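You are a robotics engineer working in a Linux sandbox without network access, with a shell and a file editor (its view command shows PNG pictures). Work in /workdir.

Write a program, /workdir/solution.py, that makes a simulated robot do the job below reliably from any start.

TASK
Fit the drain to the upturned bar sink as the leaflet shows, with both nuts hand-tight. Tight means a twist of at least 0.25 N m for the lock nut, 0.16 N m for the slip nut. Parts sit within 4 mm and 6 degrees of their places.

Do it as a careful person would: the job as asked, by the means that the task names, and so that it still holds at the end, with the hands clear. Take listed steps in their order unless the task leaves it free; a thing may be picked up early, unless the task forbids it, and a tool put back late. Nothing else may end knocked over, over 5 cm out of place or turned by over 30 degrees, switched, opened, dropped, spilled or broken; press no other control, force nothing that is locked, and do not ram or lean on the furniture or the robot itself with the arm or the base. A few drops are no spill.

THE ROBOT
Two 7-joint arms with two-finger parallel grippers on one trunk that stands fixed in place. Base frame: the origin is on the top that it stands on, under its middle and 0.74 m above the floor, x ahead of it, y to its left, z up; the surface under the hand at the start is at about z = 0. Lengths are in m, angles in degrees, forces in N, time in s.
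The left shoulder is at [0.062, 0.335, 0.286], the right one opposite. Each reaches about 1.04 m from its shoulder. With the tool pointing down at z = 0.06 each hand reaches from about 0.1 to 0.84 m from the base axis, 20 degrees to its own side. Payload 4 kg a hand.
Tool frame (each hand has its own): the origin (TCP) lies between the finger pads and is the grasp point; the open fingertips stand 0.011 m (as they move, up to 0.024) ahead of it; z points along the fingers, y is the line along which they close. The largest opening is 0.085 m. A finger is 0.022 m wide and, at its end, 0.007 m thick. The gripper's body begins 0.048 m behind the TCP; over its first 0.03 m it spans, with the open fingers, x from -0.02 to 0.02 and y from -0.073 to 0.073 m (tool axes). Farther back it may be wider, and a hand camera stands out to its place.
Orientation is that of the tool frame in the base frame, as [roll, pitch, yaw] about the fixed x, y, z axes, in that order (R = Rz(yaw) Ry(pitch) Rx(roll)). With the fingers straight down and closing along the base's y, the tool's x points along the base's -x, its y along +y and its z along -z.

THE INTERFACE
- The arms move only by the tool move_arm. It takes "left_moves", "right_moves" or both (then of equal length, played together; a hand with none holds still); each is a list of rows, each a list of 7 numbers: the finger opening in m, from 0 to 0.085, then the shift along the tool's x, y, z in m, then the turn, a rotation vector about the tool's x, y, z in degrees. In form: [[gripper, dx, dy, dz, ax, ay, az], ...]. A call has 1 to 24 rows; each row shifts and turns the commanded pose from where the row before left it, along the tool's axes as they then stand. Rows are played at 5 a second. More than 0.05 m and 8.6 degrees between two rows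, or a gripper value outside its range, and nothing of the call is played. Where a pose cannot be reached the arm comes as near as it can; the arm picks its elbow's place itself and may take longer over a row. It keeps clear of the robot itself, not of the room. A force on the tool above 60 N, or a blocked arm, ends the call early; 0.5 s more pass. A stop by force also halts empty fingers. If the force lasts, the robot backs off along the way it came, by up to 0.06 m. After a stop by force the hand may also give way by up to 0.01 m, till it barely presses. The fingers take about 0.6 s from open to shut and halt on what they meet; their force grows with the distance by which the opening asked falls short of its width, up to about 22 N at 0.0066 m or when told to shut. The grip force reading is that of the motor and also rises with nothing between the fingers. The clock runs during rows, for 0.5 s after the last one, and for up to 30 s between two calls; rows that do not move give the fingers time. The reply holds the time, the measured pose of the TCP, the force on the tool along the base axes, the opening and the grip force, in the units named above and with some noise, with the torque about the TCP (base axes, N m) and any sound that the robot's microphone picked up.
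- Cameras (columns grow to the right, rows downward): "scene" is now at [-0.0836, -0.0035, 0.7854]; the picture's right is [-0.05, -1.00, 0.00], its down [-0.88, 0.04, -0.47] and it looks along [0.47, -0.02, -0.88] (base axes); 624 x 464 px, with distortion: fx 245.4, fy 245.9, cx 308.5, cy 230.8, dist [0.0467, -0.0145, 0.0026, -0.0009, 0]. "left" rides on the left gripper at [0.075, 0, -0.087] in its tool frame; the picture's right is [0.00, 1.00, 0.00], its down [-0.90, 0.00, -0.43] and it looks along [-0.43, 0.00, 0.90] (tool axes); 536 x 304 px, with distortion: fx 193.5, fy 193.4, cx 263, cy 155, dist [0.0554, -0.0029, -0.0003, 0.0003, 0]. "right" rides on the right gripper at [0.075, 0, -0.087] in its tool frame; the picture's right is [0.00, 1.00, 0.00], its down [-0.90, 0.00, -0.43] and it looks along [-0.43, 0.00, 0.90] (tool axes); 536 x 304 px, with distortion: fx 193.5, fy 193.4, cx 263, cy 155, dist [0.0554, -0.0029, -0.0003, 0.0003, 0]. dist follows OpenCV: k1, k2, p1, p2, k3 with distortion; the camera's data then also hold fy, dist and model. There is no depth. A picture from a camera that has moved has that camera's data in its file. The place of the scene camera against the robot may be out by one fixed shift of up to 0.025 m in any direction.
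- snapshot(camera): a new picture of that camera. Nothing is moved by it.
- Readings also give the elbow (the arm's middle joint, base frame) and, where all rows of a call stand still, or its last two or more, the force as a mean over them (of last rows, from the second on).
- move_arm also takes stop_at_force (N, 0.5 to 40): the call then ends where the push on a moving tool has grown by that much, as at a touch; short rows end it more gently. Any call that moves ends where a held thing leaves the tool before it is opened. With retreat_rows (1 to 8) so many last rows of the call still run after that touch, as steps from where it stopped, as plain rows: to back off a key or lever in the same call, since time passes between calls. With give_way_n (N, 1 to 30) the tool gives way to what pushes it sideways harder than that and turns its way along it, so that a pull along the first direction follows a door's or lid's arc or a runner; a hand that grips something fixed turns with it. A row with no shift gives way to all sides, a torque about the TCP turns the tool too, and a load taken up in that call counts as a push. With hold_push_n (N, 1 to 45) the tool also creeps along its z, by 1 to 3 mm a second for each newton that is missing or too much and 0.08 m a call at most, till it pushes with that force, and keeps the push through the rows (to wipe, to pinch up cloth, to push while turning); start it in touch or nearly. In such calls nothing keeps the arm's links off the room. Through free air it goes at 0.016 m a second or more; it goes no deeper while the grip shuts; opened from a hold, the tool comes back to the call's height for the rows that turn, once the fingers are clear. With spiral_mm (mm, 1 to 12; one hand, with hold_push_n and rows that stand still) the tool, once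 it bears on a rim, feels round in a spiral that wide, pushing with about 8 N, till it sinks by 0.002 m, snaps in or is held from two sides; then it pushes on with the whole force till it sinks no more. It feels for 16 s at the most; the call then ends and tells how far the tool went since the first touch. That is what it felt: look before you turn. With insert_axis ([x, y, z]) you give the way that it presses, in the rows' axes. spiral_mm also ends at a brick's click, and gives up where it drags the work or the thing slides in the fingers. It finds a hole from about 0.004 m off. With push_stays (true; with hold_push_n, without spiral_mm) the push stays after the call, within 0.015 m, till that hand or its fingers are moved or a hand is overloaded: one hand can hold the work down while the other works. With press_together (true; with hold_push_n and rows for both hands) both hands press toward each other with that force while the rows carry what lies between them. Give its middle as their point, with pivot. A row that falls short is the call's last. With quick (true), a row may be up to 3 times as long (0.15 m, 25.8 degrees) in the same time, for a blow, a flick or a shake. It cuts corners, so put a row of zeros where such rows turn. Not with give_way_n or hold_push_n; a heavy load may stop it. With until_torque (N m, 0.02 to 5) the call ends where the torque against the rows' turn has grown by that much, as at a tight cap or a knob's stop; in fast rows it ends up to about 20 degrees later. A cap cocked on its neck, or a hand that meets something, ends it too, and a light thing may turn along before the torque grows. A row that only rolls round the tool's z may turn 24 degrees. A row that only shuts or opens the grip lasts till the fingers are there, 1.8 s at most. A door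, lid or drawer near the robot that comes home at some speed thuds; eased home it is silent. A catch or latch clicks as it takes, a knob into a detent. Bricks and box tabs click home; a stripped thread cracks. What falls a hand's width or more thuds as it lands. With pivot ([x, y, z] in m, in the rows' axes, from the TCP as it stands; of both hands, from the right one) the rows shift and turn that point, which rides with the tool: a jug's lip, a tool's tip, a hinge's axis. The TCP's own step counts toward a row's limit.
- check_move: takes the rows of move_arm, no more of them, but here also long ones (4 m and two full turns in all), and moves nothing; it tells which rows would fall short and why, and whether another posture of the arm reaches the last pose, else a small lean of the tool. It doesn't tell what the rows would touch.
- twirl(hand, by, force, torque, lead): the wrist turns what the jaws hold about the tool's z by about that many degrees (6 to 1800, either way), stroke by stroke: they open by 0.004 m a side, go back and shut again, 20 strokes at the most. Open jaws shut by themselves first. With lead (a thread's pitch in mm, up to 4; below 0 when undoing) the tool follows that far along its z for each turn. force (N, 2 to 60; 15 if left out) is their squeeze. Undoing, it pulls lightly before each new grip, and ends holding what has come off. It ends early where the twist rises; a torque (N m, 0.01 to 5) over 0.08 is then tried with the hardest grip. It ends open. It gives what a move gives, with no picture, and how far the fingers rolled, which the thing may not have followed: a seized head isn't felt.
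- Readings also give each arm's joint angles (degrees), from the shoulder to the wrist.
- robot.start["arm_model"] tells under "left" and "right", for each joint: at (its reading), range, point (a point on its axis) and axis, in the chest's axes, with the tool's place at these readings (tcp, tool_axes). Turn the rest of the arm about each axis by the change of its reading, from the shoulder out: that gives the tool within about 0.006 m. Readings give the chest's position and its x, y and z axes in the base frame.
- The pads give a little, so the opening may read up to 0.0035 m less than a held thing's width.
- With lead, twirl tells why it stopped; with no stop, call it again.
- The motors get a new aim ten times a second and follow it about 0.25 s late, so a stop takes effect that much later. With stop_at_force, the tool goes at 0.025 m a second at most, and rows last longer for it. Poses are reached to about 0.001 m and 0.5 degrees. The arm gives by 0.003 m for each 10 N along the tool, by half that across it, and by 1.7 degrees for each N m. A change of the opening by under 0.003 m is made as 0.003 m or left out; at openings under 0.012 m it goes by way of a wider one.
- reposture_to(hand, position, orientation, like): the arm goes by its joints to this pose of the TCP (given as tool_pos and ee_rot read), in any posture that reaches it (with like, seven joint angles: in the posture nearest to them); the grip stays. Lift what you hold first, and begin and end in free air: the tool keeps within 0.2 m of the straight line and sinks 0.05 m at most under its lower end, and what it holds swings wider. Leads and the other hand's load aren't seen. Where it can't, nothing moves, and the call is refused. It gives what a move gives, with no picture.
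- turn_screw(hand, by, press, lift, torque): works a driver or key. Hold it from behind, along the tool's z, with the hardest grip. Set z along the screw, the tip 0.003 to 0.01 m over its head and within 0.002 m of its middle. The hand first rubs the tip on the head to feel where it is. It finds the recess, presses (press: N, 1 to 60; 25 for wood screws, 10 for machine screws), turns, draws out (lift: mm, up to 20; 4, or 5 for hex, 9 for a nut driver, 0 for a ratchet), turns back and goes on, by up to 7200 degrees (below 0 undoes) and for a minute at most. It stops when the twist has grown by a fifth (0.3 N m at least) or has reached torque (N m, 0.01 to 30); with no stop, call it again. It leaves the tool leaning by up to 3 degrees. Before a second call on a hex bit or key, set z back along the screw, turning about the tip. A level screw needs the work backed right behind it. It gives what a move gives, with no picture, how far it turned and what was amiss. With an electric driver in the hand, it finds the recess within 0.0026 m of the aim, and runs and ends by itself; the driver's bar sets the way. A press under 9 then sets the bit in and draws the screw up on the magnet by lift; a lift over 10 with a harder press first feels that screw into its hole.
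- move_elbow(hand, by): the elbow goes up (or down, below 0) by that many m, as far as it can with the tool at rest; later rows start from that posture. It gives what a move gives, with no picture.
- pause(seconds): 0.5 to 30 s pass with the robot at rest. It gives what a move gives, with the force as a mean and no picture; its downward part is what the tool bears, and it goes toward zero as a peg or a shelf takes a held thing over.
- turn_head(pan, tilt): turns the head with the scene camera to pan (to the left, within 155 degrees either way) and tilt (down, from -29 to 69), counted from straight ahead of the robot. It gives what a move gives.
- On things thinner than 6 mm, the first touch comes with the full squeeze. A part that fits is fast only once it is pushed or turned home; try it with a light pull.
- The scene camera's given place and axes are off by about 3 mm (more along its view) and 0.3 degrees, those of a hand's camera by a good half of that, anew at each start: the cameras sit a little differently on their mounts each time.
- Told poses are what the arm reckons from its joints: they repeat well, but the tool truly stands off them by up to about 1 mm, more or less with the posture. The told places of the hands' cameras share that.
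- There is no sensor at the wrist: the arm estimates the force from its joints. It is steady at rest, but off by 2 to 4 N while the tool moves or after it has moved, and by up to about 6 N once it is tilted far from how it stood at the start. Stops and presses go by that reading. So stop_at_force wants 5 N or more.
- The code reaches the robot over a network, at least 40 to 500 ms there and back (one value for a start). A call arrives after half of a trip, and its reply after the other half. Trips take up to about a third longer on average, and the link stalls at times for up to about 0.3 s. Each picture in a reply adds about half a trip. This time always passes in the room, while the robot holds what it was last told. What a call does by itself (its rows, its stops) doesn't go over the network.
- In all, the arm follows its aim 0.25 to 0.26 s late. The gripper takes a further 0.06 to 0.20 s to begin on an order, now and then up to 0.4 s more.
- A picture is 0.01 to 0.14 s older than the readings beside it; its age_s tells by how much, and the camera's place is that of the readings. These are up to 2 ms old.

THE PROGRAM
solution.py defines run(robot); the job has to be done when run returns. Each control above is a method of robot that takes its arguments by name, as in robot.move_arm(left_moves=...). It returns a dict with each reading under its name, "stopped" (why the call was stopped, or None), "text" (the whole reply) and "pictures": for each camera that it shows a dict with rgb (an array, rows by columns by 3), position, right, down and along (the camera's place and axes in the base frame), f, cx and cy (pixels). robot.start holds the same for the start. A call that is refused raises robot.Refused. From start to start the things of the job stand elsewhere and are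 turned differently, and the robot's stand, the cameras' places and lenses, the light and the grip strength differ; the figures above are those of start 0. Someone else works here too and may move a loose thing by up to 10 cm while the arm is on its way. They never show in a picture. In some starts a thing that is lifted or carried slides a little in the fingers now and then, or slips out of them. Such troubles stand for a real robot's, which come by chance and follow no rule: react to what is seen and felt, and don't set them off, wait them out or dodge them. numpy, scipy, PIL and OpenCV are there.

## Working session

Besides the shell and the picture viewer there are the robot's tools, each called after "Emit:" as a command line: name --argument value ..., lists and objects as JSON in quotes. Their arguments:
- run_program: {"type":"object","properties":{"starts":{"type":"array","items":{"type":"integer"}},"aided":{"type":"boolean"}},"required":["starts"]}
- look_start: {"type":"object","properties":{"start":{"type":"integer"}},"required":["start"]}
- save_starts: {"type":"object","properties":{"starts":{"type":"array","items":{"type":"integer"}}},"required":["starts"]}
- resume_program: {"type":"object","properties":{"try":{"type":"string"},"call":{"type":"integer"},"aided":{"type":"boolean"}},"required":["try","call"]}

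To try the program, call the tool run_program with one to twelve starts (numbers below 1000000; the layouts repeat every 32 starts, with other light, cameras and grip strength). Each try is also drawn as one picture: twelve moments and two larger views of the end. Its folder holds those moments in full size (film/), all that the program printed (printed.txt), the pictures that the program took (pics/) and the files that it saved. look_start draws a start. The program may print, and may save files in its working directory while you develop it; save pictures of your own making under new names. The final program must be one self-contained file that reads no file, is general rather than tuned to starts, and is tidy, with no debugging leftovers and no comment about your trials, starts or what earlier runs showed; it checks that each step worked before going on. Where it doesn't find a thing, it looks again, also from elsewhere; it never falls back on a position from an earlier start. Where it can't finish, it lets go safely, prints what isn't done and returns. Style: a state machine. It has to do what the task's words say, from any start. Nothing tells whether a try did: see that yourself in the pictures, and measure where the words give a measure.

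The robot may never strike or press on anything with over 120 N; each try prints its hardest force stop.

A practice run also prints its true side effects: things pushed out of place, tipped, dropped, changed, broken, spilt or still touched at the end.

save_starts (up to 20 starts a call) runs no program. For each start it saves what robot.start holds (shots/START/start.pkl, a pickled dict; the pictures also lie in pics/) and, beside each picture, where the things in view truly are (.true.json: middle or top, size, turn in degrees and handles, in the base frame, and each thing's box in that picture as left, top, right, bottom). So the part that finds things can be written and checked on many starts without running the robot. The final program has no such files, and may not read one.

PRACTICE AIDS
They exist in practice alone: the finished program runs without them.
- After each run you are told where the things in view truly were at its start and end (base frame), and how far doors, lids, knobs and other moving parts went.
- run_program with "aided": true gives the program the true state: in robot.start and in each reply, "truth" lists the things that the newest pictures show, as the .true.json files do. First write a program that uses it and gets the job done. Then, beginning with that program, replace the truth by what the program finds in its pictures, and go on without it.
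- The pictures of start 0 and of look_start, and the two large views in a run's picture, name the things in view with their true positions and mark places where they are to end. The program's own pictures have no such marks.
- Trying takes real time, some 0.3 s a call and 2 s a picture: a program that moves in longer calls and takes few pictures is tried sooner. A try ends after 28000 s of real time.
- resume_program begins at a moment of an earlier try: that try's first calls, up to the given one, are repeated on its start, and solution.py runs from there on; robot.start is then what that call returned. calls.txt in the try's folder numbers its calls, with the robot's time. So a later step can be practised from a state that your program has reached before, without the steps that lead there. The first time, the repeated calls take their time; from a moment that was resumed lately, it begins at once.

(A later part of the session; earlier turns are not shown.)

```bash
cd /workdir && wc -l src/* && cat dev/build.sh && ls runs | tail -20 && cat src/g_job.py
```

```text
  129 src/a_geom.py
  216 src/b_things.py
  248 src/c_vision.py
  148 src/d_room.py
  355 src/e_arm.py
  243 src/f_eyes.py
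  667 src/g_job.py
 2006 total
#!/bin/bash
# build.sh final | dev [extra files]
cd /workdir
if [ "$1" = final ]; then cat src/[a-z]_*.py > solution.py; else shift; cat src/[a-z]_*.py dev/z_dev.py "$@" > solution.py; fi
python3 -c "import ast;ast.parse(open('solution.py').read())" && wc -l solution.py
040_start27
040_start28
040_start29
040_start30
040_start31
041_start29
042_start29
043_start0
043_start1
043_start2
043_start7
044_start7
045_start1
046_start26
046_start28
046_start29
046_start32
046_start36
046_start37
047_start32
# ---------------------------------------------------------------------------- the job

YAWS = range(0, 360, 15)
LEANS = range(-48, 49, 8)
MOST_SLANT = 36             # of the hand to a part that it puts on
FLAT_LEAN = 55              # of the hand at a ring that lies flat
MOST_STEPS = 60             # states entered for one part before the job is given up
LOCK_TORQUE = 0.38
LONG_STROKE, SHORT_STROKE = (90, 0.3), (30, 0.4)    # swing, and the torque at which it ends early
STROKE_LEAN, STROKE_OPENING = 45, 0.072


def jaw_pose(base, yaw, lean, width, grip, rise=0.0022):
    """The tool pose that closes on the axis of base with the fingertips grip above it.

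    Leaning fingertips cross the axis no more than rise above their low corner."""
    R, side, slope = attitude(yaw, lean), (1 if lean >= 0 else -1), np.radians(abs(lean))
    inset = min(PAD_WIDTH / 2 * np.cos(slope), rise / max(np.tan(slope), 1e-6))
    corner = grip * UP - side * inset * heading(yaw)
    return base.carrying(Pose(corner - R @ [-side * PAD_WIDTH / 2, 0, fingertip(width)], R))


def views(target, distance, leans, yaws=YAWS):
    """Tool poses whose camera looks at the target from that distance."""
    attitudes = [attitude(yaw, lean) for lean in leans for yaw in yaws]
    return [Pose(target - R @ (CAMERA + distance * CAMERA_VIEW), R) for R in attitudes]


def differ(pose, other, shift, tilt):
    return length(pose.p - other.p) > shift or angle_between(pose.axis, other.axis) > tilt


def awkward(part, slant):
    """Whether a part that is held at this slant has to be taken anew before it is put on."""
    return (np.abs(slant) > MOST_SLANT) & (part not in RINGS)


def ring_grasps(room, part, pose, footings):
    """Pinches of a ring's wall, and a cost for each.

    Where it lies on the ground, only the corners of steeply leaning fingers catch its edges."""
    frame, poses, costs = Pose(pose.p, tipped_to(pose.axis)), [], []
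    for spoke, cost in zip(SPOKES, footings):
        wall, within = frame.outward(np.outer([WALL, WALL - 0.025], heading(spoke)))
        leans = LEANS if wall[2] - room.ground(within) > 0.012 else [FLAT_LEAN] + [0] * (part is GASKET)
        for side, lean in itertools.product((-90, 90), leans):
            poses.append(jaw_pose(Pose(wall, frame.R), spoke + side, lean, part.width, 0.0, 0.0008))
            costs.append(cost + 3 * (leans is not LEANS))
    return poses, np.array(costs)


def lip_grasps(pose):
    """Pinches of the upturned shell's lip, leaning so far that the wrist can turn it over."""
    frame = Pose(pose.p, tipped_to(-pose.axis))
    poses = [jaw_pose(Pose(frame.outward(WALL * heading(spoke)), frame.R), spoke + side, lean,
                      WALL_WIDTH, -0.007, 0.005)
             for spoke in SPOKES if abs(frame.R[2] @ heading(spoke)) < 0.2
             for side in (-90, 90) for lean in (62, 52)]
    return poses, np.zeros(len(poses))


def round_grasps(part, pose):
    """Grasps across a part that stands, stands on its head or lies on its side, and their costs."""
    yaws, leans, grip = YAWS, LEANS, part.grip
    if upright(pose) or part is SHELL:
        base = Pose(pose.p, tipped_to(pose.axis))
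    elif pose.axis[2] < -0.7:
        base = Pose(pose.outward(part.height * UP), tipped_to(-pose.axis))
        leans, grip = (60, 50, 30, 0), 0.03 if part is TAILPIECE else 0.002
    else:
        middle = pose.outward(part.height / 2 * UP)
        base = Pose(middle, np.eye(3))
        yaws, leans, grip = bearing(pose.axis) + np.array([0, 180]), range(-50, 61, 10), -0.012
    rise = 0.0008 if part is WASHER else 0.0022       # its spigot is short
    poses = [jaw_pose(base, yaw, lean, span(part, pose), grip, rise) for yaw in yaws for lean in leans]
    return poses, np.zeros(len(poses))


class Job:
    """The state machine. Each state is a method that gives the next state."""

    def __init__(self, robot):
        self.link = Link(robot)
        self.arms = [Arm(self.link, name) for name in HANDS]
        self.room = Room([arm.shoulder for arm in self.arms], robot.start["head pan, tilt"][0])
        for arm, other in zip(self.arms, self.arms[::-1]):
            arm.room, arm.other = self.room, other
        self.arm = self.arms[0]     # the arm at work
        self.tight = set()
        self.missed = set()         # parts that a whole search did not turn up
        self.footings = None        # how well the present ring can be pinched at each of SPOKES
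        self.witness = None         # the picture in which the present part was last seen
        self.mishaps = []           # part and tool pose of each grasp that came to nothing
        self.ghosts = []            # part and place of each sighting that a closer look belied

    @property
    def undone(self):
        return [part for part in PARTS
                if part not in (self.tight if part in TIGHT_SEAT else self.room.fitted)]

    @property
    def part(self):
        return self.undone[0]

    def run(self):
        state, steps = self.survey, Counter()
        while self.undone and state != self.finish and steps[self.part] < MOST_STEPS:
            steps[self.part] += 1
            try:
                state = state()
            except Setback as setback:
                print(f"Setback: {setback}.")
                state = self.recover
        self.finish()

    # ---- choosing an arm and a pose

    def choose(self, poses, extra=lambda arm: 0.0, arms=None, margin=ROOMY, **context):
        """Take the arm that suits one of these poses best. Gives its best poses in order."""
        options = []
        for arm in arms or self.arms:
            cost = (arm.burden(poses, margin, alone=True, **context) + extra(arm)
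                    + np.array([arm.aim.apart(pose)[1] for pose in poses]) / 300)
            order = [k for k in np.argsort(cost)[:8] if np.isfinite(cost[k])]
            if order:
                options.append((cost[order[0]] + 0.5 * (arm is not self.arm), arm, order))
        if not options:
            raise NoWay("neither hand can get to where it is needed")
        _, self.arm, order = min(options, key=rating)
        places = [poses[order[0]].p, poses[order[0]].outward(-WRIST * UP)]
        if not self.park(self.arm.other, places):       # the arm at work may bar its way
            self.park(self.arm)
            self.park(self.arm.other, places)
        return [poses[k] for k in order]

    def park(self, arm, places=()):
        """Take an arm away from the sink and the other arm's work at places. Tells if it went."""
        other = arm.other
        reaches = np.array([self.room.sink.p, other.aim.p, *places]) - other.shoulder
        bearings, spans = np.array(sorted((bearing(reach), length(reach[:2])) for reach in reaches)).T
        busy = np.vstack([other.shoulder + np.linspace(0, np.interp(a, bearings, spans) * heading(a), 6)
                          for a in [*bearings, *np.arange(bearings[0], bearings[-1], 15)]])[:, :2]

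        def crowding(pose):
            wrist = pose.outward(-WRIST * UP)
            taken = np.vstack([np.linspace(arm.elbows(wrist), wrist, 4), pose.p])[:, :2]
            return excess(0.42 - length(taken[:, None] - busy).min(axis=1), 0.08).sum()

        poses = [arm.from_polar(around, out, 0.38, 0, 0)
                 for around in range(-135, 136, 15) for out in (0.17, 0.25, 0.33, 0.41)]
        cost = arm.burden(poses, ROOMY, alone=True) + [
            crowding(pose) + length(pose.p - arm.shoulder) + length(pose.p - arm.aim.p) for pose in poses]
        if arm.aim.p[2] < 0.35 or crowding(arm.aim) > cost.min() + 0.3:
            try:
                arm.travel([poses[k] for k in np.argsort(cost)[:5]])
            except NoWay:
                return False
        return True

    def look(self, target, distance, leans=(25, 10, 0), arms=None, yaws=YAWS):
        """A picture of the target from a hand's camera, at that distance if there is room."""
        poses = [pose for more in (0, 0.07, 0.2) for pose in views(target, distance + more, leans, yaws)]
        costs = [self.room.behind_sink(target + circle(0.04, 0), eye).sum()
                 + 120 * (length(eye - target) - distance)
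                 for eye in (pose.outward(CAMERA) for pose in poses)]
        goals = self.choose(poses, lambda arm: costs, arms, opening=WIDEST)
        if not self.arm.calibrated:
            self.calibrate()
        self.arm.travel(goals, opening=WIDEST)
        picture = self.arm.picture()
        self.room.note(picture)
        return picture

    def calibrate(self):
        """Look at the sink's pads from three sides, to learn how the hand's camera sits."""
        arm, room, seen = self.arm, self.room, []
        outward = bearing(room.sink.p - arm.shoulder)
        for side in (-80, 0, 80):
            poses = views(room.sink.p, max(0.24, room.stack_top() + 0.03), (25, 12, 0),
                          outward + side + np.array([0, -20, 20]))
            cost = arm.burden(poses, ROOMY, WIDEST)
            if np.isfinite(cost.min()):
                arm.travel([poses[k] for k in np.argsort(cost)[:3]], opening=WIDEST)
                picture = arm.picture()
                room.note(picture)
                if locate_sink(room, picture):
                    outline = pad_outline(room.sink, picture.camera.p, room.stack(), 0.002)
                    seen.append((picture, picture.edges(outline, room.sink, 1.5)))
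        if seen:
            arm.mount = calibrate(room, seen)
        arm.calibrated = True

    def find_sink(self, picture, held=()):
        if not locate_sink(self.room, picture, held):
            raise Setback("the sink does not show under the hand")

    def scene_picture(self, pan=None):
        if pan is not None:
            self.link.call("turn_head", pan=float(np.clip(pan, -100, 100)), tilt=60.0)
            self.room.pan = self.link.readings["head pan, tilt"][0]
        return Picture(self.link.call("snapshot", camera="scene")["pictures"]["scene"], np.zeros(6))

    def note_waiting(self, picture):
        """Update where the later parts are, as far as a hand's picture shows them."""
        room = self.room
        for part in self.undone[1:]:
            if part in room.fitted:
                continue
            known = room.loose.get(part)
            pose = known and sight(room, picture, part, known.p, 0.04)
            pose = pose or sight(room, picture, part, picture.camera.p, 0.45)
            if pose:
                room.loose[part], room.last_seen[part] = pose, pose.p
            elif known and picture.shows_table(known.outward(part.cloud)):
                del room.loose[part]
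        room.note(picture)

    # ---- the states

    def survey(self):
        """Find the sink and the parts, with the arms out of the way."""
        pictures = itertools.chain((self.scene_picture(pan) for pan in (None, 0, -35, 35)),
                                   (arm.picture() for arm in self.arms))
        picture = next((p for p in pictures if locate_sink(self.room, p)), None)
        if picture is None:
            print("The sink is nowhere to be seen.")
            return self.finish
        self.room.note(picture)
        for arm in sorted(self.arms, key=lambda arm: length(arm.aim.p - arm.shoulder)):
            self.park(arm)
        pictures = (picture, self.scene_picture())
        self.room.note(pictures[1])
        for part in PARTS:
            match, pose = max((best_match(self.room, picture, part) for picture in pictures),
                              key=rating)
            if match > FAR_MATCH:
                self.room.loose[part], self.room.last_seen[part] = pose, pose.p
        return self.find

    def leads(self, part):
        """Places at which to look for a part, the likely ones first."""
        room, shun = self.room, []
        near = room.last_seen.get(part, room.sink.p)
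        if part in room.last_seen:
            yield near
            shun.append(near)
        for pan in (None, bearing(near), bearing(near) - 45, bearing(near) + 45):
            for arm in (self.arm, self.arm.other):
                self.park(arm, [near])
            pose = sight(room, self.scene_picture(pan), part, thorough=pan is not None, shun=shun)
            if pose:
                yield pose.p
                shun.append(pose.p)
        places = room.cells[6::14, 6::14].reshape(-1, 3)
        places = places[(room.inside(places) > 0.03) & (room.beside_sink(places) > 0)]
        yield from [room.sink.p, *places[np.argsort(length(places - near))]]

    def search(self, picture, near, reach, witness=None):
        """Search a hand's picture thoroughly for the present part. Gives match and pose."""
        ghosts = [place for part, place in self.ghosts if part is self.part]
        shun = [place for place in ghosts if sum(length(np.array(ghosts) - place) < 0.02) > 1]
        return best_match(self.room, picture, self.part, near, reach, True, shun, witness)

    def spot(self, picture, near, reach):
        """Note the present part if it shows in a picture, and in a second one if there is doubt."""
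        part, room = self.part, self.room
        match, pose = self.search(picture, near, reach)
        if match > CLOSE_MATCH and doubtful(pose):
            room.loose[part], witness = pose, picture
            try:
                picture = self.look(pose.p, 0.29, yaws=witness.hand.yaw + np.arange(60, 301, 15))
            finally:
                del room.loose[part]
            match, pose = self.search(picture, pose.p, 0.2, witness)
        if match < CLOSE_MATCH:
            return None
        self.note_found(picture, pose)
        self.note_waiting(picture)
        return pose

    def find(self):
        """Get a close look at the next part."""
        part, room = self.part, self.room
        room.loose.pop(part, None)
        for lead in self.leads(part):
            over_sink = room.beside_sink(lead * [1, 1, 0]) < 0
            target = np.array([*lead[:2], min(lead[2], room.stack_top()) if over_sink else 0.0])
            with suppress(NoWay):
                picture = self.look(target, 0.29)
                if over_sink:
                    locate_sink(room, picture)
                if self.spot(picture, target, 0.22):
                    return self.fetch
        print(f"The {part.name} is nowhere to be seen.")
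< truncated lines 329-395 >
...r grasp in self.grasps(opening)]
        arm = self.arm
        if not arm.calibrated:
            self.calibrate()
        self.mishaps.append((part, backed(goals[0], -STANDOFF)))
        goal = arm.travel(goals, lambda goal: [backed(goal, -STANDOFF)], opening=WIDEST)
        self.mishaps[-1] = (part, backed(goal, -STANDOFF))
        picture = arm.picture()
        self.note_waiting(picture)
        seen = self.look_again(picture, 0.78 if upright(pose) else 0.9, CLOSE_MATCH)
        if seen is None:
            return self.find
        if differ(seen, pose, 0.006, 8):
            self.mishaps.pop()
            return self.pick
        self.reach_round(seen, backed(goal, -STANDOFF).moved(seen.p - pose.p), opening)
        there = seen if self.hidden(arm.pose) else self.look_again(arm.picture(), 0.55, 0.4)
        if there is None or differ(there, seen, 0.005, 12):
            arm.go([goal], step=0.015)
            return self.pick if there else self.find
        arm.grasp(part, seen)
        self.mishaps.pop()
        del room.loose[part]
        on_drain = room.on_drain(part, seen)
        if not on_drain:
            arm.withdraw()
        elif arm.feel_toward(arm.aim.moved(max(room.stack_top() + 0.015 - seen.p[2], 0.01) * UP), 12):
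            arm.release(opening)
            raise Setback(f"the {part.name} does not come off the drain")
        return self.set_aside if awkward(part, arm.slant) or (on_drain and part in PERCHED) else self.place

    def reach_round(self, pose, grasp, opening):
        """Feel the way to a grasp. At a ring the fingertips go on down, past it or to the ground."""
        arm, part = self.arm, self.part
        arm.jaws = opening
        arm.settle(backed(grasp, STANDOFF - 0.02))
        touched = arm.feel_toward(grasp, force=10)
        if touched and length(arm.pose.p - grasp.p) > 0.007:
            arm.go([backed(grasp, STANDOFF)], step=0.015)
            raise Setback(f"the fingers met something on the way to the {part.name}")
        if part in RINGS:
            if touched or arm.feel_toward(grasp.moved(-0.007 * pose.axis), force=7, step=0.002):
                arm.go([arm.aim.moved(-0.0028 * UP)])
        elif touched:
            arm.rise(0.002)
        else:
            arm.settle(grasp)

    def set_aside(self):
        """Put the part down to take it anew; see meanwhile to what it was to rest on."""
        self.put_down()
        return self.check if self.part in PERCHED else self.find

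    def put_down(self):
        """Put the held part on a clear spot of the table, as nearly upright as the hand can."""
        arm, part, poses, costs = self.arm, self.arm.load, [], []
        leans = {np.clip(arm.slant, -most, most) for most in (75, 65, 57, 50, 40, 20)}
        for spot, lean, yaw, gap in itertools.product(
                self.room.clearings(arm.aim.p)[:24:3], leans, range(0, 360, 30), (0.002, 0.012)):
            R = attitude(yaw, lean)
            poses.append(Pose(lying(part, spot, R @ arm.held.axis).p + gap * UP - R @ arm.held.p, R))
            costs.append(abs(arm.slant - lean) / 2 + 100 * gap + 3 * length(spot - arm.aim.p))
        goals = self.choose(poses, lambda arm: np.array(costs), [arm], SNUG)
        above = arm.travel([goal.moved(0.04 * UP) for goal in goals],
                           lambda goal: [backed(goal.moved(-0.04 * UP), by) for by in (0, STANDOFF)])
        arm.feel_toward(above.moved(-0.041 * UP), force=6)
        self.room.loose[part] = arm.pose.carrying(arm.held)
        self.room.last_seen[part] = self.room.loose[part].p
        arm.release(arm.opening + 0.024)
        arm.go([backed(arm.aim, STANDOFF)], step=0.015)

    def over_outlet(self, yaw, z):
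        """The tool pose that holds the part upright on the outlet's axis, its foot at z."""
        R = attitude(yaw, self.arm.slant)
        return Pose(self.room.on_outlet(z).p - R @ self.arm.held.p, R)

    def release_height(self, yaw):
        """How far down the held part can be taken before the hand would meet the drain."""
        part, level = self.part, self.over_outlet(yaw, 0.0)
        if part in RINGS:
            return 0.159 - level.outward(gripper_blocks(part.width)[0])[:, 2].min()
        palm = level.outward([[-0.02, 0, PALM], [0.02, 0, PALM]])[:, 2].min()
        return max(part.seat, self.room.stack_top() + 0.005 - palm)

    def line_up(self, yaw, z):
        """Bring the held part over the outlet, as the hand's camera shows them both."""
        arm = self.arm
        for _ in range(4):
            picture = arm.picture()
            arm.held = fit_held(picture, self.part, arm.held)
            self.find_sink(picture, [(self.part, arm.pose.carrying(arm.held))])
            goal = self.over_outlet(yaw, z)
            if length((goal.p - arm.pose.p)[:2]) < 0.008 and arm.pose.apart(goal)[1] < 3:
                return
            arm.settle(goal)

    def place(self):
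        """Lower the held part onto the outlet and let it go."""
        arm, part = self.arm, self.part
        hover = self.room.stack_top() + 0.025
        goals = self.choose([self.over_outlet(yaw, hover) for yaw in YAWS], arms=[arm], margin=SNUG)
        yaw = arm.travel(goals, lambda goal: [self.over_outlet(goal.yaw, self.release_height(goal.yaw))]).yaw
        for shift in [np.zeros(3), *circle(0.0012, 0, 4), *circle(0.0022, 0, 6)]:
            self.line_up(yaw, hover)
            lowest = self.release_height(yaw)
            arm.settle(self.over_outlet(yaw, hover - 0.016).moved(shift))
            press = 0.004 * (lowest == part.seat)
            arm.feel_toward(self.over_outlet(yaw, lowest - press).moved(shift), force=7, step=0.003)
            if arm.pose.outward(arm.held.p)[2] < lowest + 0.004:
                self.room.last_seen[part] = self.room.on_outlet(part.seat).p
                arm.release(0.017 if part in RINGS else arm.opening + 0.014)
                self.lift_clear(part.seat + part.height)
                return self.check
            arm.go([self.over_outlet(yaw, hover - 0.01)], step=0.01)
        print(f"The {part.name} does not go on as it is held.")
        return self.set_aside

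    def lift_clear(self, top=0.0):
        tips = self.arm.aim.outward(np.vstack(gripper_blocks(self.arm.jaws)[:2]))[:, 2].min()
        self.arm.rise(max(self.room.stack_top(), top) + 0.025 - tips)

    def check(self):
        """See whether the present part sits in its place, and whether the one before still does."""
        part, room = self.part, self.room
        room.loose.pop(part, None)
        room.fitted[part] = part.seat       # so that the hand keeps clear of it
        try:
            picture = self.look(room.on_outlet(part.seat).p, 0.22, (-22, -12))
        finally:
            del room.fitted[part]
        locate_sink(room, picture)
        pose = fit_seated(room, picture, part)
        if pose:
            self.note_found(picture, pose)
        pose = pose or self.spot(picture, room.sink.p, 0.15)
        if pose and seated(room, part, pose):
            del room.loose[part]
            room.fitted[part] = part.seat
            return self.next_step()
        print(f"The {part.name} is not in its place.")
        if part in PERCHED and not (pose and room.on_drain(part, pose)):
            below = PARTS[PARTS.index(part) - 1]
            there = fit_seated(room, picture, below)
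            if there is None or not seated(room, below, there):
                del room.fitted[below]
                room.last_seen[below] = room.on_outlet(below.seat).p
                return self.check
        return self.fetch if pose else self.find

    def next_step(self):
        if self.part not in self.room.fitted:
            return self.find
        return self.tighten_lock_nut if self.part is LOCK_NUT else self.tighten_slip_nut

    def fetch(self):
        """Choose how to deal with the present part where it was found."""
        part, pose = self.part, self.room.loose[self.part]
        round_outlet = length((pose.p - self.room.sink.p)[:2]) < 0.021 and pose.p[2] < OUTLET_TOP
        return self.press_ring if part in RINGS and round_outlet else self.pick

    def press_ring(self):
        """Press the high side of a cocked ring down the outlet's cone, with the fingers shut."""
        part, room = self.part, self.room
        ring = room.loose.pop(part)
        spoke = bearing(-ring.axis)
        high = ring.p + tipped_to(ring.axis) @ ((WALL + 0.007) * heading(spoke))
        low = room.on_outlet(part.seat - 0.002).p + (WALL + 0.007) * heading(spoke)

        def path(yaw):
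            return [Pose(point + fingertip(0) * UP, attitude(yaw))
                    for point in (np.array([*high[:2], OUTLET_TOP + 0.02]), high + 0.012 * UP, low)]

        goals = self.choose([path(spoke + side)[0] for side in (0, 180)], margin=SNUG, opening=0.002)
        yaw = self.arm.travel(goals, lambda goal: path(goal.yaw), opening=0.002).yaw
        for pose in path(yaw)[1:]:
            if self.arm.feel_toward(pose, force=12):
                break
        self.lift_clear()
        return self.check

    def run_down(self, rolled):
        """Note that the present nut was turned. Tells whether it may be right down by now."""
        nut, fitted = self.part, self.room.fitted
        fitted[nut] = max(fitted[nut] - PITCH * rolled / 360, TIGHT_SEAT[nut])
        return fitted[nut] < TIGHT_SEAT[nut] + 0.003

    def tighten_lock_nut(self):
        """Run the lock nut down from above, a turn at a time, till it is tight."""
        room, tight = self.room, TIGHT_SEAT[LOCK_NUT]

        def grip_at(yaw, lift=0.0):
            z = max(room.fitted[LOCK_NUT] + 0.0028, tight + 0.0042)
            return jaw_pose(room.on_outlet(z + lift), yaw, 0, LOCK_NUT.width, 0)

        goals = self.choose([grip_at(yaw, 0.04) for yaw in YAWS], margin=SNUG, opening=0.075,
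                            extra=lambda arm: [abs(wrap(yaw - bearing(room.sink.p - arm.shoulder))) / 40
                                               for yaw in YAWS])
        arm = self.arm
        yaw = arm.travel(goals, lambda goal: [grip_at(goal.yaw)], opening=0.075).yaw
        for _ in range(8):
            self.find_sink(arm.picture())
            arm.settle(grip_at(yaw, min(max(arm.pose.p[2] - grip_at(yaw).p[2], 0), 0.02)))
            if arm.feel_toward(grip_at(yaw), force=10):
                raise Setback("the fingers met something on the way to the lock nut")
            rolled, stopped = arm.twirl(360, LOCK_TORQUE)
            if self.run_down(rolled) and stopped:
                self.lift_clear()
                self.tight.add(LOCK_NUT)
                return self.find
        del room.fitted[LOCK_NUT]
        raise Setback("the lock nut does not come tight")

    def stroke_arc(self, first, lean, swing=LONG_STROKE[0]):
        base = self.room.on_outlet(max(self.room.fitted[SLIP_NUT] - 0.002, TIGHT_SEAT[SLIP_NUT]))
        return [jaw_pose(base, yaw, lean, SLIP_NUT.width, 0.0025)
                for yaw in first - np.arange(0, swing + 1, 7.5)]

    def tighten_slip_nut(self):
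        """Turn the slip nut by strokes from the side, as the tailpiece stands in the way above."""
        arcs = [self.stroke_arc(yaw, lean) for yaw in YAWS for lean in (STROKE_LEAN, -STROKE_LEAN)]

        def ways_in(arms=None):
            return self.choose([backed(arc[0], 0.06) for arc in arcs], arms=arms, margin=SNUG,
                               opening=STROKE_OPENING, extra=lambda arm: [
                                   arm.burden(arc, 0.0, STROKE_OPENING, SLIP_NUT, True).max()
                                   for arc in arcs])

        ways_in()
        arm = self.arm
        self.find_sink(self.look(self.room.sink.p, 0.32, (0, -12, -22), [arm]))
        start = arm.travel(ways_in([arm]), lambda goal: self.stroke_arc(goal.yaw, goal.lean),
                           opening=STROKE_OPENING)
        arm.settle(backed(self.stroke_arc(start.yaw, start.lean)[0], 0.05))
        if arm.feel_toward(self.stroke_arc(start.yaw, start.lean)[0], force=10):
            raise Setback("the fingers met something on the way to the slip nut")
        stops = 0
        for _ in range(40):
            # The torque reading drifts over a long swing, so two short ones have to bear a stop out.
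            swing, torque = SHORT_STROKE if stops else LONG_STROKE
            arc = self.stroke_arc(start.yaw, start.lean, swing)
            arm.settle(arc[0])
            rolled, stopped = arm.stroke(arc, SLIP_NUT.width, torque)
            arm.set_jaws(STROKE_OPENING)
            stops = stops + 1 if self.run_down(rolled) and stopped else 0
            if stops == 3:
                arm.go([backed(arm.aim, 0.06)], step=0.015)
                self.tight.add(SLIP_NUT)
                return self.finish
            arm.go([pose for pose in arc[::-1] if wrap(pose.yaw - arm.aim.yaw) > -1] or arc[:1])
        del room.fitted[SLIP_NUT]
        raise Setback("the slip nut does not come tight")

    def free_hand(self):
        """Open the hand a little if it carries nothing, and draw it back from the work."""
        arm = self.arm
        arm.aim = arm.pose
        if not arm.load:
            arm.set_jaws(max(arm.opening + 0.008, arm.jaws))
        if self.at_drain():
            self.lift_clear()
        elif arm.aim.p[2] < 0.1:
            arm.withdraw()

    def at_drain(self):
        return length((self.arm.aim.p - self.room.sink.p)[:2]) < 0.1

    def recover(self):
        """Free the hand after a setback, and go on from how things stand."""
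        part, room = self.part, self.room
        if not room.last_seen:
            return self.survey
        with suppress(Setback):
            self.free_hand()
        if self.arm.load:
            return self.set_aside
        if part in room.fitted and room.fitted[part] < part.seat - 0.001:       # on its thread
            return self.next_step()
        return self.check if self.at_drain() or part in room.fitted else self.find

    def let_go(self):
        """Put down what the hand holds: on a clear spot, or else straight below."""
        arm = self.arm
        with suppress(Setback):
            if arm.load:
                self.put_down()
        if arm.load:
            with suppress(Setback):
                arm.feel_toward(arm.aim.moved(-arm.pose.outward(arm.held.p)[2] * UP), force=6)
            arm.release(arm.opening + 0.014)
        self.free_hand()

    def finish(self):
        """Take the hands away and say how things stand."""
        if self.room.sink:
            with suppress(Setback):
                self.let_go()
            for arm in (self.arm, self.arm.other, self.arm):
                with suppress(Setback):
                    self.park(arm)
        for part in self.undone:
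            print(f"Not done: the {part.name} is not {'tight' if part in self.room.fitted else 'fitted'}.")
        if not self.undone:
            print("The drain is fitted and both nuts are tight.")


def run(robot):
    Job(robot).run()
```

```bash
cd /workdir && sed -i 's/return fitted\[nut\] < TIGHT_SEAT\[nut\] + 0.003/return fitted[nut] < TIGHT_SEAT[nut] + 0.002/' src/g_job.py && grep -n "TIGHT_SEAT" src/*.py && sed -n 325,398p src/g_job.py && dev/build.sh dev && cat dev/ev.sh dev/show.sh
```

```text
src/b_things.py:72:TIGHT_SEAT = {LOCK_NUT: 0.174, SLIP_NUT: 0.185}
src/g_job.py:99:                if part not in (self.tight if part in TIGHT_SEAT else self.room.fitted)]
src/g_job.py:544:        fitted[nut] = max(fitted[nut] - PITCH * rolled / 360, TIGHT_SEAT[nut])
src/g_job.py:545:        return fitted[nut] < TIGHT_SEAT[nut] + 0.002
src/g_job.py:549:        room, tight = self.room, TIGHT_SEAT[LOCK_NUT]
src/g_job.py:574:        base = self.room.on_outlet(max(self.room.fitted[SLIP_NUT] - 0.002, TIGHT_SEAT[SLIP_NUT]))
        points = self.room.loose[self.part].outward(self.part.cloud[::5])
        return self.room.behind_sink(points, hand.outward(CAMERA)).mean() > 0.3

    def grasps(self, opening):
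        """Choose an arm for the present part. Gives grasps after which it reaches the outlet."""
        part, pose = self.part, self.room.loose[self.part]
        poses, costs = (ring_grasps(self.room, part, pose, self.footings) if part in RINGS
                        else lip_grasps(pose) if pinched(part, pose) else round_grasps(part, pose))
        held = np.array([pose.axis @ grasp.R for grasp in poses])
        slants = np.round(np.degrees(np.arctan2(held[:, 0], -held[:, 2])))
        costs += [sum(6 * np.all(np.less(grasp.apart(failed), (0.03, 25)))
                      for thing, failed in self.mishaps if thing is part) for grasp in poses]
        costs += [10 * self.hidden(grasp) for grasp in poses]
        if upright(pose):
            costs += excess(np.abs(slants), 11 if part in RINGS + (WASHER,) else 18)
            costs += 8 * awkward(part, slants)
        else:
            costs += excess(np.abs(slants) - 45, 15)
        above = self.room.on_outlet(self.room.stack_top() + 0.03)

        def extra(arm):
            def burden(poses):
                return arm.burden(poses, SNUG, opening, part, alone=True)

            onward = {slant: burden([jaw_pose(above, yaw, slant, part.width, part.grip)
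                                     for yaw in YAWS]).min() for slant in set(slants)}
            return (costs + burden([backed(grasp, STANDOFF) for grasp in poses]) / 3
                    + [min(onward[slant], 30) * upright(pose) for slant in slants])

        return self.choose(poses, extra, margin=SNUG, opening=opening, without=part)

    def pick(self):
        """Take the present part, with one look from just behind the grasp and one from there."""
        part, room = self.part, self.room
        pose = room.loose[part]
        opening = 0.032 if pinched(part, pose) else min(span(part, pose) + 0.022, WIDEST)
        goals = [backed(grasp, STANDOFF) for grasp in self.grasps(opening)]
        arm = self.arm
        if not arm.calibrated:
            self.calibrate()
        self.mishaps.append((part, backed(goals[0], -STANDOFF)))
        goal = arm.travel(goals, lambda goal: [backed(goal, -STANDOFF)], opening=WIDEST)
        self.mishaps[-1] = (part, backed(goal, -STANDOFF))
        picture = arm.picture()
        self.note_waiting(picture)
        seen = self.look_again(picture, 0.78 if upright(pose) else 0.9, CLOSE_MATCH)
        if seen is None:
            return self.find
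        if differ(seen, pose, 0.006, 8):
            self.mishaps.pop()
            return self.pick
        self.reach_round(seen, backed(goal, -STANDOFF).moved(seen.p - pose.p), opening)
        there = seen if self.hidden(arm.pose) else self.look_again(arm.picture(), 0.55, 0.4)
        if there is None or differ(there, seen, 0.005, 12):
            arm.go([goal], step=0.015)
            return self.pick if there else self.find
        arm.grasp(part, seen)
        self.mishaps.pop()
        del room.loose[part]
        on_drain = room.on_drain(part, seen)
        if not on_drain:
            arm.withdraw()
        elif arm.feel_toward(arm.aim.moved(max(room.stack_top() + 0.015 - seen.p[2], 0.01) * UP), 12):
            arm.release(opening)
            raise Setback(f"the {part.name} does not come off the drain")
        return self.set_aside if awkward(part, arm.slant) or (on_drain and part in PERCHED) else self.place

    def reach_round(self, pose, grasp, opening):
        """Feel the way to a grasp. At a ring the fingertips go on down, past it or to the ground."""
        arm, part = self.arm, self.part
        arm.jaws = opening
        arm.settle(backed(grasp, STANDOFF - 0.02))
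        touched = arm.feel_toward(grasp, force=10)
        if touched and length(arm.pose.p - grasp.p) > 0.007:
2130 solution.py
#!/bin/bash
# ev.sh run : the notable events of a run
for d in /workdir/runs/$1*; do echo "--- $(basename $d)"; f=$d/dev.txt; [ -f $f ] || f=$d/printed.txt
sed -e "s/'stops so far[^']*', //" $f | grep -E "Setback|not in its|nowhere|does not|DROP|NEAR|Traceback|Error|limit|blocked|heard|fell short|feel_toward True left \[[^]]*, -?[0-9]{2,}\.[0-9]\]|Not done|== (set_aside|press_ring)" | grep -v "heard: thud', 'stopped" | cut -c1-${W:-140} | head -${N:-30}; done
#!/bin/bash
# show.sh run [from-line-pattern]
grep -v -E "\['stops so far[^']*'\]" /workdir/runs/$1*/dev.txt | sed -e "s/'stops so far[^']*', //" | awk '/>> check/{c++; if(c>2) next} !/>> check/{c=0} {print}' | cut -c1-${W:-170}
```

```bash
cd /workdir && cat src/a_geom.py src/b_things.py
```

```text
"""Fit the strainer drain to the upturned bar sink, in the leaflet's order.

Every part of the drain is a turned shape, so it is found by matching the outline of its
profile to the pictures. The sink is found by the two dark pads beside its outlet.
Lengths are in m and angles in degrees, in the base frame unless stated otherwise.
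"""
import itertools
from collections import Counter
from contextlib import suppress
from dataclasses import dataclass

import cv2
import numpy as np
from scipy import ndimage
from scipy.spatial import ConvexHull
from scipy.spatial.transform import Rotation

UP = np.array([0.0, 0.0, 1.0])
HANDS = ("left", "right")


# ---------------------------------------------------------------------------- geometry

def rating(pair):
    """Pairs of a rating and a thing are compared by this."""
    return pair[0]


def length(v):
    return np.linalg.norm(v, axis=-1)


def unit(v):
    return v / (length(v)[..., None] + 1e-12)


def heading(angle):
    return np.array([np.cos(np.radians(angle)), np.sin(np.radians(angle)), 0.0])


def bearing(v):
    return np.degrees(np.arctan2(v[1], v[0]))


def wrap(angle):
    return (angle + 180) % 360 - 180


def angle_between(a, b):
    return np.degrees(np.arccos(np.clip(unit(a) @ unit(b), -1, 1)))


def turn(vector):
    """The rotation matrix of a rotation vector in degrees."""
    return cv2.Rodrigues(np.radians(np.asarray(vector, float)))[0]


def frame_along(axis):
    """Axes whose z is the given direction."""
    side = unit(np.cross(axis, [0.0, 1.0, 0.0] if abs(axis[1]) < 0.9 else [1.0, 0.0, 0.0]))
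    return np.column_stack([side, np.cross(axis, side), axis])


def tipped_to(axis):
    """The least rotation that takes the vertical to this direction."""
    return turn(unit(np.cross(UP, axis)) * angle_between(UP, axis))


def grid(reach, step, axes):
    """Shifts along two axes, within reach."""
    steps = np.arange(-round(reach / step), round(reach / step) + 1) * step
    return np.array(list(itertools.product(steps, steps))) @ np.asarray(axes, float)


def attitude(yaw, lean=0.0):
    """Tool axes: fingers down, camera toward yaw, then leaned about the closing line.

    A positive lean swings the fingers toward yaw and so raises the camera."""
    ahead = heading(yaw)
    return np.column_stack([ahead, np.cross(-UP, ahead), -UP]) @ turn([0, lean, 0])


def circle(radius, z, count=8):
    return np.array([radius * heading(a) + z * UP for a in np.arange(count) * 360 / count])


@dataclass
class Pose:
    p: np.ndarray
    R: np.ndarray

    def outward(self, points):
        """From this pose's axes to those that it is given in."""
        return np.asarray(points) @ self.R.T + self.p

    def inward(self, points):
        return (np.asarray(points) - self.p) @ self.R

    def moved(self, shift):
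        return Pose(self.p + shift, self.R)

    def carrying(self, other):
        return Pose(self.outward(other.p), self.R @ other.R)

    def seen_from(self, other):
        return Pose(other.inward(self.p), other.R.T @ self.R)

    def toward(self, other, share):
        swing = Rotation.from_matrix(self.R.T @ other.R).as_rotvec(degrees=True)
        return Pose(self.p + share * (other.p - self.p), self.R @ turn(share * swing))

    def apart(self, other):
        """Distance and angle to another pose."""
        cosine = (np.trace(self.R.T @ other.R) - 1) / 2
        return length(other.p - self.p), np.degrees(np.arccos(np.clip(cosine, -1, 1)))

    @property
    def axis(self):
        return self.R[:, 2]

    @property
    def yaw(self):
        return bearing(self.R[:, 1]) + 90

    @property
    def lean(self):
        return np.degrees(np.arctan2(self.axis @ heading(self.yaw), -self.axis[2]))


# ---------------------------------------------------------------------------- the things

SINK_TOP = 0.127
SINK_HALF = (0.124, 0.116)                  # half width of the bowl at the table and on top
RIM_TOP, RIM_WIDTH = 0.003, 0.026           # the flat rim on which the bowl stands
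PAD_SPAN, PAD_HALF = (0.0647, 0.0985), 0.0596  # a pad's distances from the outlet; half length
REST_TOP = 0.018
OUTLET_TOP = 0.193
PITCH = 0.0022

# Weights of red, green and blue that make a material stand out, and the level it passes.
TINTS = {"black": ((-0.33, -0.33, -0.33), -0.75), "dark": ((-0.33, -0.33, -0.33), -9.0),
         "red": ((1.0, -1.5, 0.0), 0.05), "brass": ((0.0, 1.0, -1.2), -0.15),
         "blue": ((-1.2, 0.0, 1.0), 0.05), "bright": ((0.0, 0.0, 1.0), 0.0),
         "light": ((0.25, 0.4, 0.35), 0.0), "grey": ((-0.6, 0.0, 1.0), 0.0)}


@dataclass(eq=False)
class Part:
    """A turned part. Its origin is the middle of its foot, the right way up.

    A face with a tone below 0 is in the dark unless the part is upside down."""
    name: str
    tint: str
    profile: tuple      # corners (radius, height, tone of the face to the next corner)
    seat: float         # height of its foot where it is put on
    width: float = 0.0  # what the jaws close on
    grip: float = 0.0   # height of the fingertips over its foot

    def __post_init__(self):
        self.profile = np.array(self.profile, float)
        corners = self.profile[:, :2]
        self.radius, self.height = corners.max(axis=0)
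        self.cloud = np.vstack([circle(r, z, 12)       # points all over its surface
                                for a, b in zip(corners, np.roll(corners, -1, axis=0))
                                for r, z in np.linspace(a, b, int(length(b - a) / 0.012) + 2)[1:]])

    def radius_at(self, z):
        """The outer radius at these heights; zero above and below the part."""
        outside = self.profile[1:self.profile[:, 1].argmax() + 1]
        return np.interp(z, outside[:, 1], outside[:, 0], left=0, right=0)


def band(inner, outer, height, wall=1.0):
    return (inner, 0, 1), (outer, 0, wall), (outer, height, 1), (inner, height, wall)


OUTLET = Part("outlet", "bright", ((0, 0, 1), (0.0425, 0, 1), (0.0425, 0.010, 1),
                                   (0.023, 0.037, 1), (0.023, 0.066, 1), (0, 0.066, 1)), SINK_TOP)
GASKET = Part("rubber gasket", "black", band(0.043, 0.0538, 0.003), 0.127, 0.011)
RING = Part("friction ring", "red", band(0.043, 0.054, 0.002), 0.130, 0.011)
SHELL = Part("lock shell", "bright",
             ((0.044, 0, 1), (0.053, 0, 1), (0.053, 0.004, 1), (0.0287, 0.0335, 0.6), (0.0287, 0.042, 1),
              (0.024, 0.042, 0), (0.024, 0.0335, -0.6), (0.044, 0.009, -0.6)), 0.132, 0.057, 0.033)
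LOCK_NUT = Part("lock nut", "brass", band(0.0242, 0.027, 0.009, 0.5), 0.183, 0.057, 0.0015)
WASHER = Part("tailpiece washer", "blue",
              ((0.0152, 0, 1), (0.0166, 0, 0.8), (0.0166, 0.002, 1), (0.0222, 0.002, 0.8),
               (0.0222, 0.0035, 1), (0.0166, 0.0035, 0.8), (0.0166, 0.0115, 1),
               (0.0152, 0.0115, 0.8)), 0.191, 0.034, 0.0053)
TAILPIECE = Part("tailpiece", "bright",
                 ((0.0164, 0, 1), (0.022, 0, 0.6), (0.022, 0.002, 0.6), (0.0185, 0.002, 0.6),
                  (0.0185, 0.076, 1), (0.0164, 0.076, 0.2)), 0.195, 0.037, 0.045)
SLIP_NUT = Part("slip nut", "bright",
                ((0.0232, 0, 1), (0.0263, 0, 0), (0.0263, 0.015, 1), (0.02, 0.015, 0),
                 (0.02, 0.012, 0.5), (0.0232, 0.012, 0)), 0.192, 0.057, 0.003)
PARTS = (GASKET, RING, SHELL, LOCK_NUT, WASHER, TAILPIECE, SLIP_NUT)
RINGS = (GASKET, RING)
PERCHED = (TAILPIECE, SLIP_NUT)     # these go onto a part that only lies loose in its place
WALL, WALL_WIDTH = 0.0485, 0.011    # mean radius and width of a ring's wall, and of the shell's lip
ROLLING = {TAILPIECE: 90, SHELL: 126}       # tilt of the parts that can lie on their sides
NUTS = (LOCK_NUT, SLIP_NUT)
TIGHT_SEAT = {LOCK_NUT: 0.174, SLIP_NUT: 0.185}


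def upright(pose):
    return pose.axis[2] > 0.7


def on_side(pose):
    return abs(pose.axis[2]) < 0.7


def on_sink(pose):
    return pose.p[2] > SINK_TOP - 0.02


def pinched(part, pose):
    """Whether a part is too wide for the jaws as it lies, and so is taken by its wall."""
    return part in RINGS or (part is SHELL and pose.axis[2] < 0)


def span(part, pose):
    """What the jaws close on when they take a part as it lies."""
    if pinched(part, pose):
        return WALL_WIDTH
    return part.width if upright(pose) or part is not WASHER else 2 * part.radius


def cast(part, origin, rays):
    """How far along each ray the part is met (in its own frame), and that face's tone."""
    r0, z0, tone = part.profile.T[:, :, None]
    r1, z1, _ = np.roll(part.profile, -1, axis=0).T[:, :, None]
    flat = z0 == z1
    with np.errstate(all="ignore"):
        t = (z0 - origin[2]) / rays[:, 2]
        r = np.hypot(origin[0] + t * rays[:, 0], origin[1] + t * rays[:, 1])
        depth = np.where(flat & ((r - r0) * (r - r1) <= 0) & (t > 0), t, np.inf)
        slope = (r1 - r0) / (z1 - z0)
        level = r0 + slope * (origin[2] - z0)
        a = rays[:, 0] ** 2 + rays[:, 1] ** 2 - (slope * rays[:, 2]) ** 2
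        b = rays[:, :2] @ origin[:2] - slope * rays[:, 2] * level
        root = np.sqrt(b * b - a * (origin[:2] @ origin[:2] - level ** 2))
        for t in ((-b - root) / a, (-b + root) / a):
            z = origin[2] + t * rays[:, 2]
            met = ~flat & ((z - z0) * (z - z1) <= 0) & (t > 0) & (t < depth)
            depth = np.where(met, t, depth)
    nearest = depth.min(axis=0)
    return nearest, np.where(np.isfinite(nearest), tone[depth.argmin(axis=0), 0], 0.0)


@dataclass
class Outline:
    """Points on visible edges, in the thing's own frame."""
    points: np.ndarray
    tangents: np.ndarray
    falls: np.ndarray   # the way across the edge in which the tint gets weaker
    free: np.ndarray    # true where the edge borders on whatever lies behind the thing
    tint: str           # that sets the thing off from what lies behind it

    def only(self, keep):
        return Outline(self.points[keep], self.tangents[keep], self.falls[keep], self.free[keep], self.tint)


def part_outline(part, pose, eye, others=(), spacing=0.003):
    """The edges of a part that show from eye; others are (part, pose) that may hide it."""
    origin = pose.inward(eye)
    points, tangents = [], []
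    for (r0, z0, _), (r1, z1, _) in zip(part.profile, np.roll(part.profile, -1, axis=0)):
        angles = np.arange(0, 2 * np.pi, spacing / r0)
        spokes = np.column_stack([np.cos(angles), np.sin(angles), 0 * angles])
        points.append(r0 * spokes + z0 * UP)
        tangents.append(np.cross(UP, spokes))
        if abs(z1 - z0) < spacing:
            continue
        cosine = (r0 + (r1 - r0) / (z1 - z0) * (origin[2] - z0)) / (length(origin[:2]) + 1e-9)
        for side in (-1, 1) if abs(cosine) < 1 else ():
            spoke = heading(bearing(origin) + side * np.degrees(np.arccos(cosine)))
            start, run = r0 * spoke + z0 * UP, (r1 - r0) * spoke + (z1 - z0) * UP
            shares = np.arange(spacing / 2, length(run), spacing)[:, None] / length(run)
            points.append(start + shares * run)
            tangents.append(np.tile(unit(run), (len(shares), 1)))
    points, tangents = np.vstack(points), np.vstack(tangents)
    rays = points - origin
    across = unit(np.cross(rays, tangents))
    sides = np.vstack([rays - 1e-4 * across, rays + 1e-4 * across])
    depth, tone = cast(part, origin, sides)
    tone = np.abs(tone) if pose.axis[2] < 0 else np.maximum(tone, 0)
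    tint = part.tint
    if on_side(pose):       # its faces are lit differently, and steel mirrors the table
        tone, tint = np.ceil(tone), "grey" if tint == "bright" and not on_sink(pose) else tint
    for other, at in others:
        hidden = cast(other, at.inward(eye), sides @ pose.R.T @ at.R)[0] < 0.995 * depth
        depth[hidden], tone[hidden] = np.inf, 0.0
    (depth_a, depth_b), (tone_a, tone_b) = depth.reshape(2, -1), tone.reshape(2, -1)
    keep = np.abs(np.minimum(depth_a, depth_b) - 1) * length(rays) < 0.004
    keep &= np.abs(tone_a - tone_b) > 0.3
    falls = across * np.sign(tone_a - tone_b)[:, None]
    return Outline(points, tangents, falls, np.isinf(np.maximum(depth_a, depth_b)), tint).only(keep)


def pad_outline(sink, eye, others=(), spacing=0.004):
    """The edges of the sink's two pads; the sink's x runs from the outlet to a pad."""
    rows = []
    for side in (-1, 1):
        for x, fall in zip(PAD_SPAN, (-1, 1)):
            rows += [(side * x, y, 0.0008, 0, 1, 0, side * fall, 0, 0)
                     for y in np.arange(0.004 - PAD_HALF, PAD_HALF - 0.003, 1.5 * spacing)]
        for end in (-1, 1):
            rows += [(side * x, end * PAD_HALF, 0.0008, 1, 0, 0, 0, end, 0)
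                     for x in np.arange(PAD_SPAN[0] + 0.003, PAD_SPAN[1] - 0.002, spacing / 2)]
    points, tangents, falls = np.hsplit(np.array(rows, float), 3)
    keep = np.ones(len(points), bool)
    for other, at in others:
        keep &= cast(other, at.inward(eye), (sink.outward(points) - eye) @ at.R)[0] > 1
    return Outline(points, tangents, falls, np.ones(len(points), bool), "dark").only(keep)


# ---------------------------------------------------------------------------- the gripper

WIDEST = 0.085
PAD_WIDTH = 0.022
PALM = -0.048
CAMERA = np.array([0.075, 0.0, -0.087])
CAMERA_VIEW = unit(np.array([-0.43, 0.0, 0.90]))


def fingertip(opening):
    """How far the fingertips stand ahead of the TCP."""
    return np.interp(opening, [0, 0.02, 0.034, 0.044, 0.058, 0.07, 0.085],
                     [0.024, 0.0243, 0.0232, 0.0222, 0.0195, 0.0165, 0.011])


def gripper_blocks(opening):
    """Corners of the convex blocks of the fingers, knuckles and palm, in the tool frame."""
    tip, inner = fingertip(opening), opening / 2
    knuckle = 0.056 + 0.2 * opening
    slices = (((0.011, inner, inner + 0.007, tip), (0.012, inner, inner + 0.015, tip - 0.02),
               (0.013, inner, inner + 0.018, tip - 0.04)),
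              ((0.02, inner, inner + 0.024, tip - 0.04), (0.02, 0.01, knuckle, tip - 0.066),
               (0.02, 0.01, knuckle, -0.078)),
              ((0.02, 0, 0.04, PALM), (0.036, 0, 0.04, -0.08)))
    return [np.array([(sx * x, side * y, z) for x, y0, y1, z in block
                      for sx in (-1, 1) for y in (y0, y1)])
            for block in slices for side in (-1, 1)]
```

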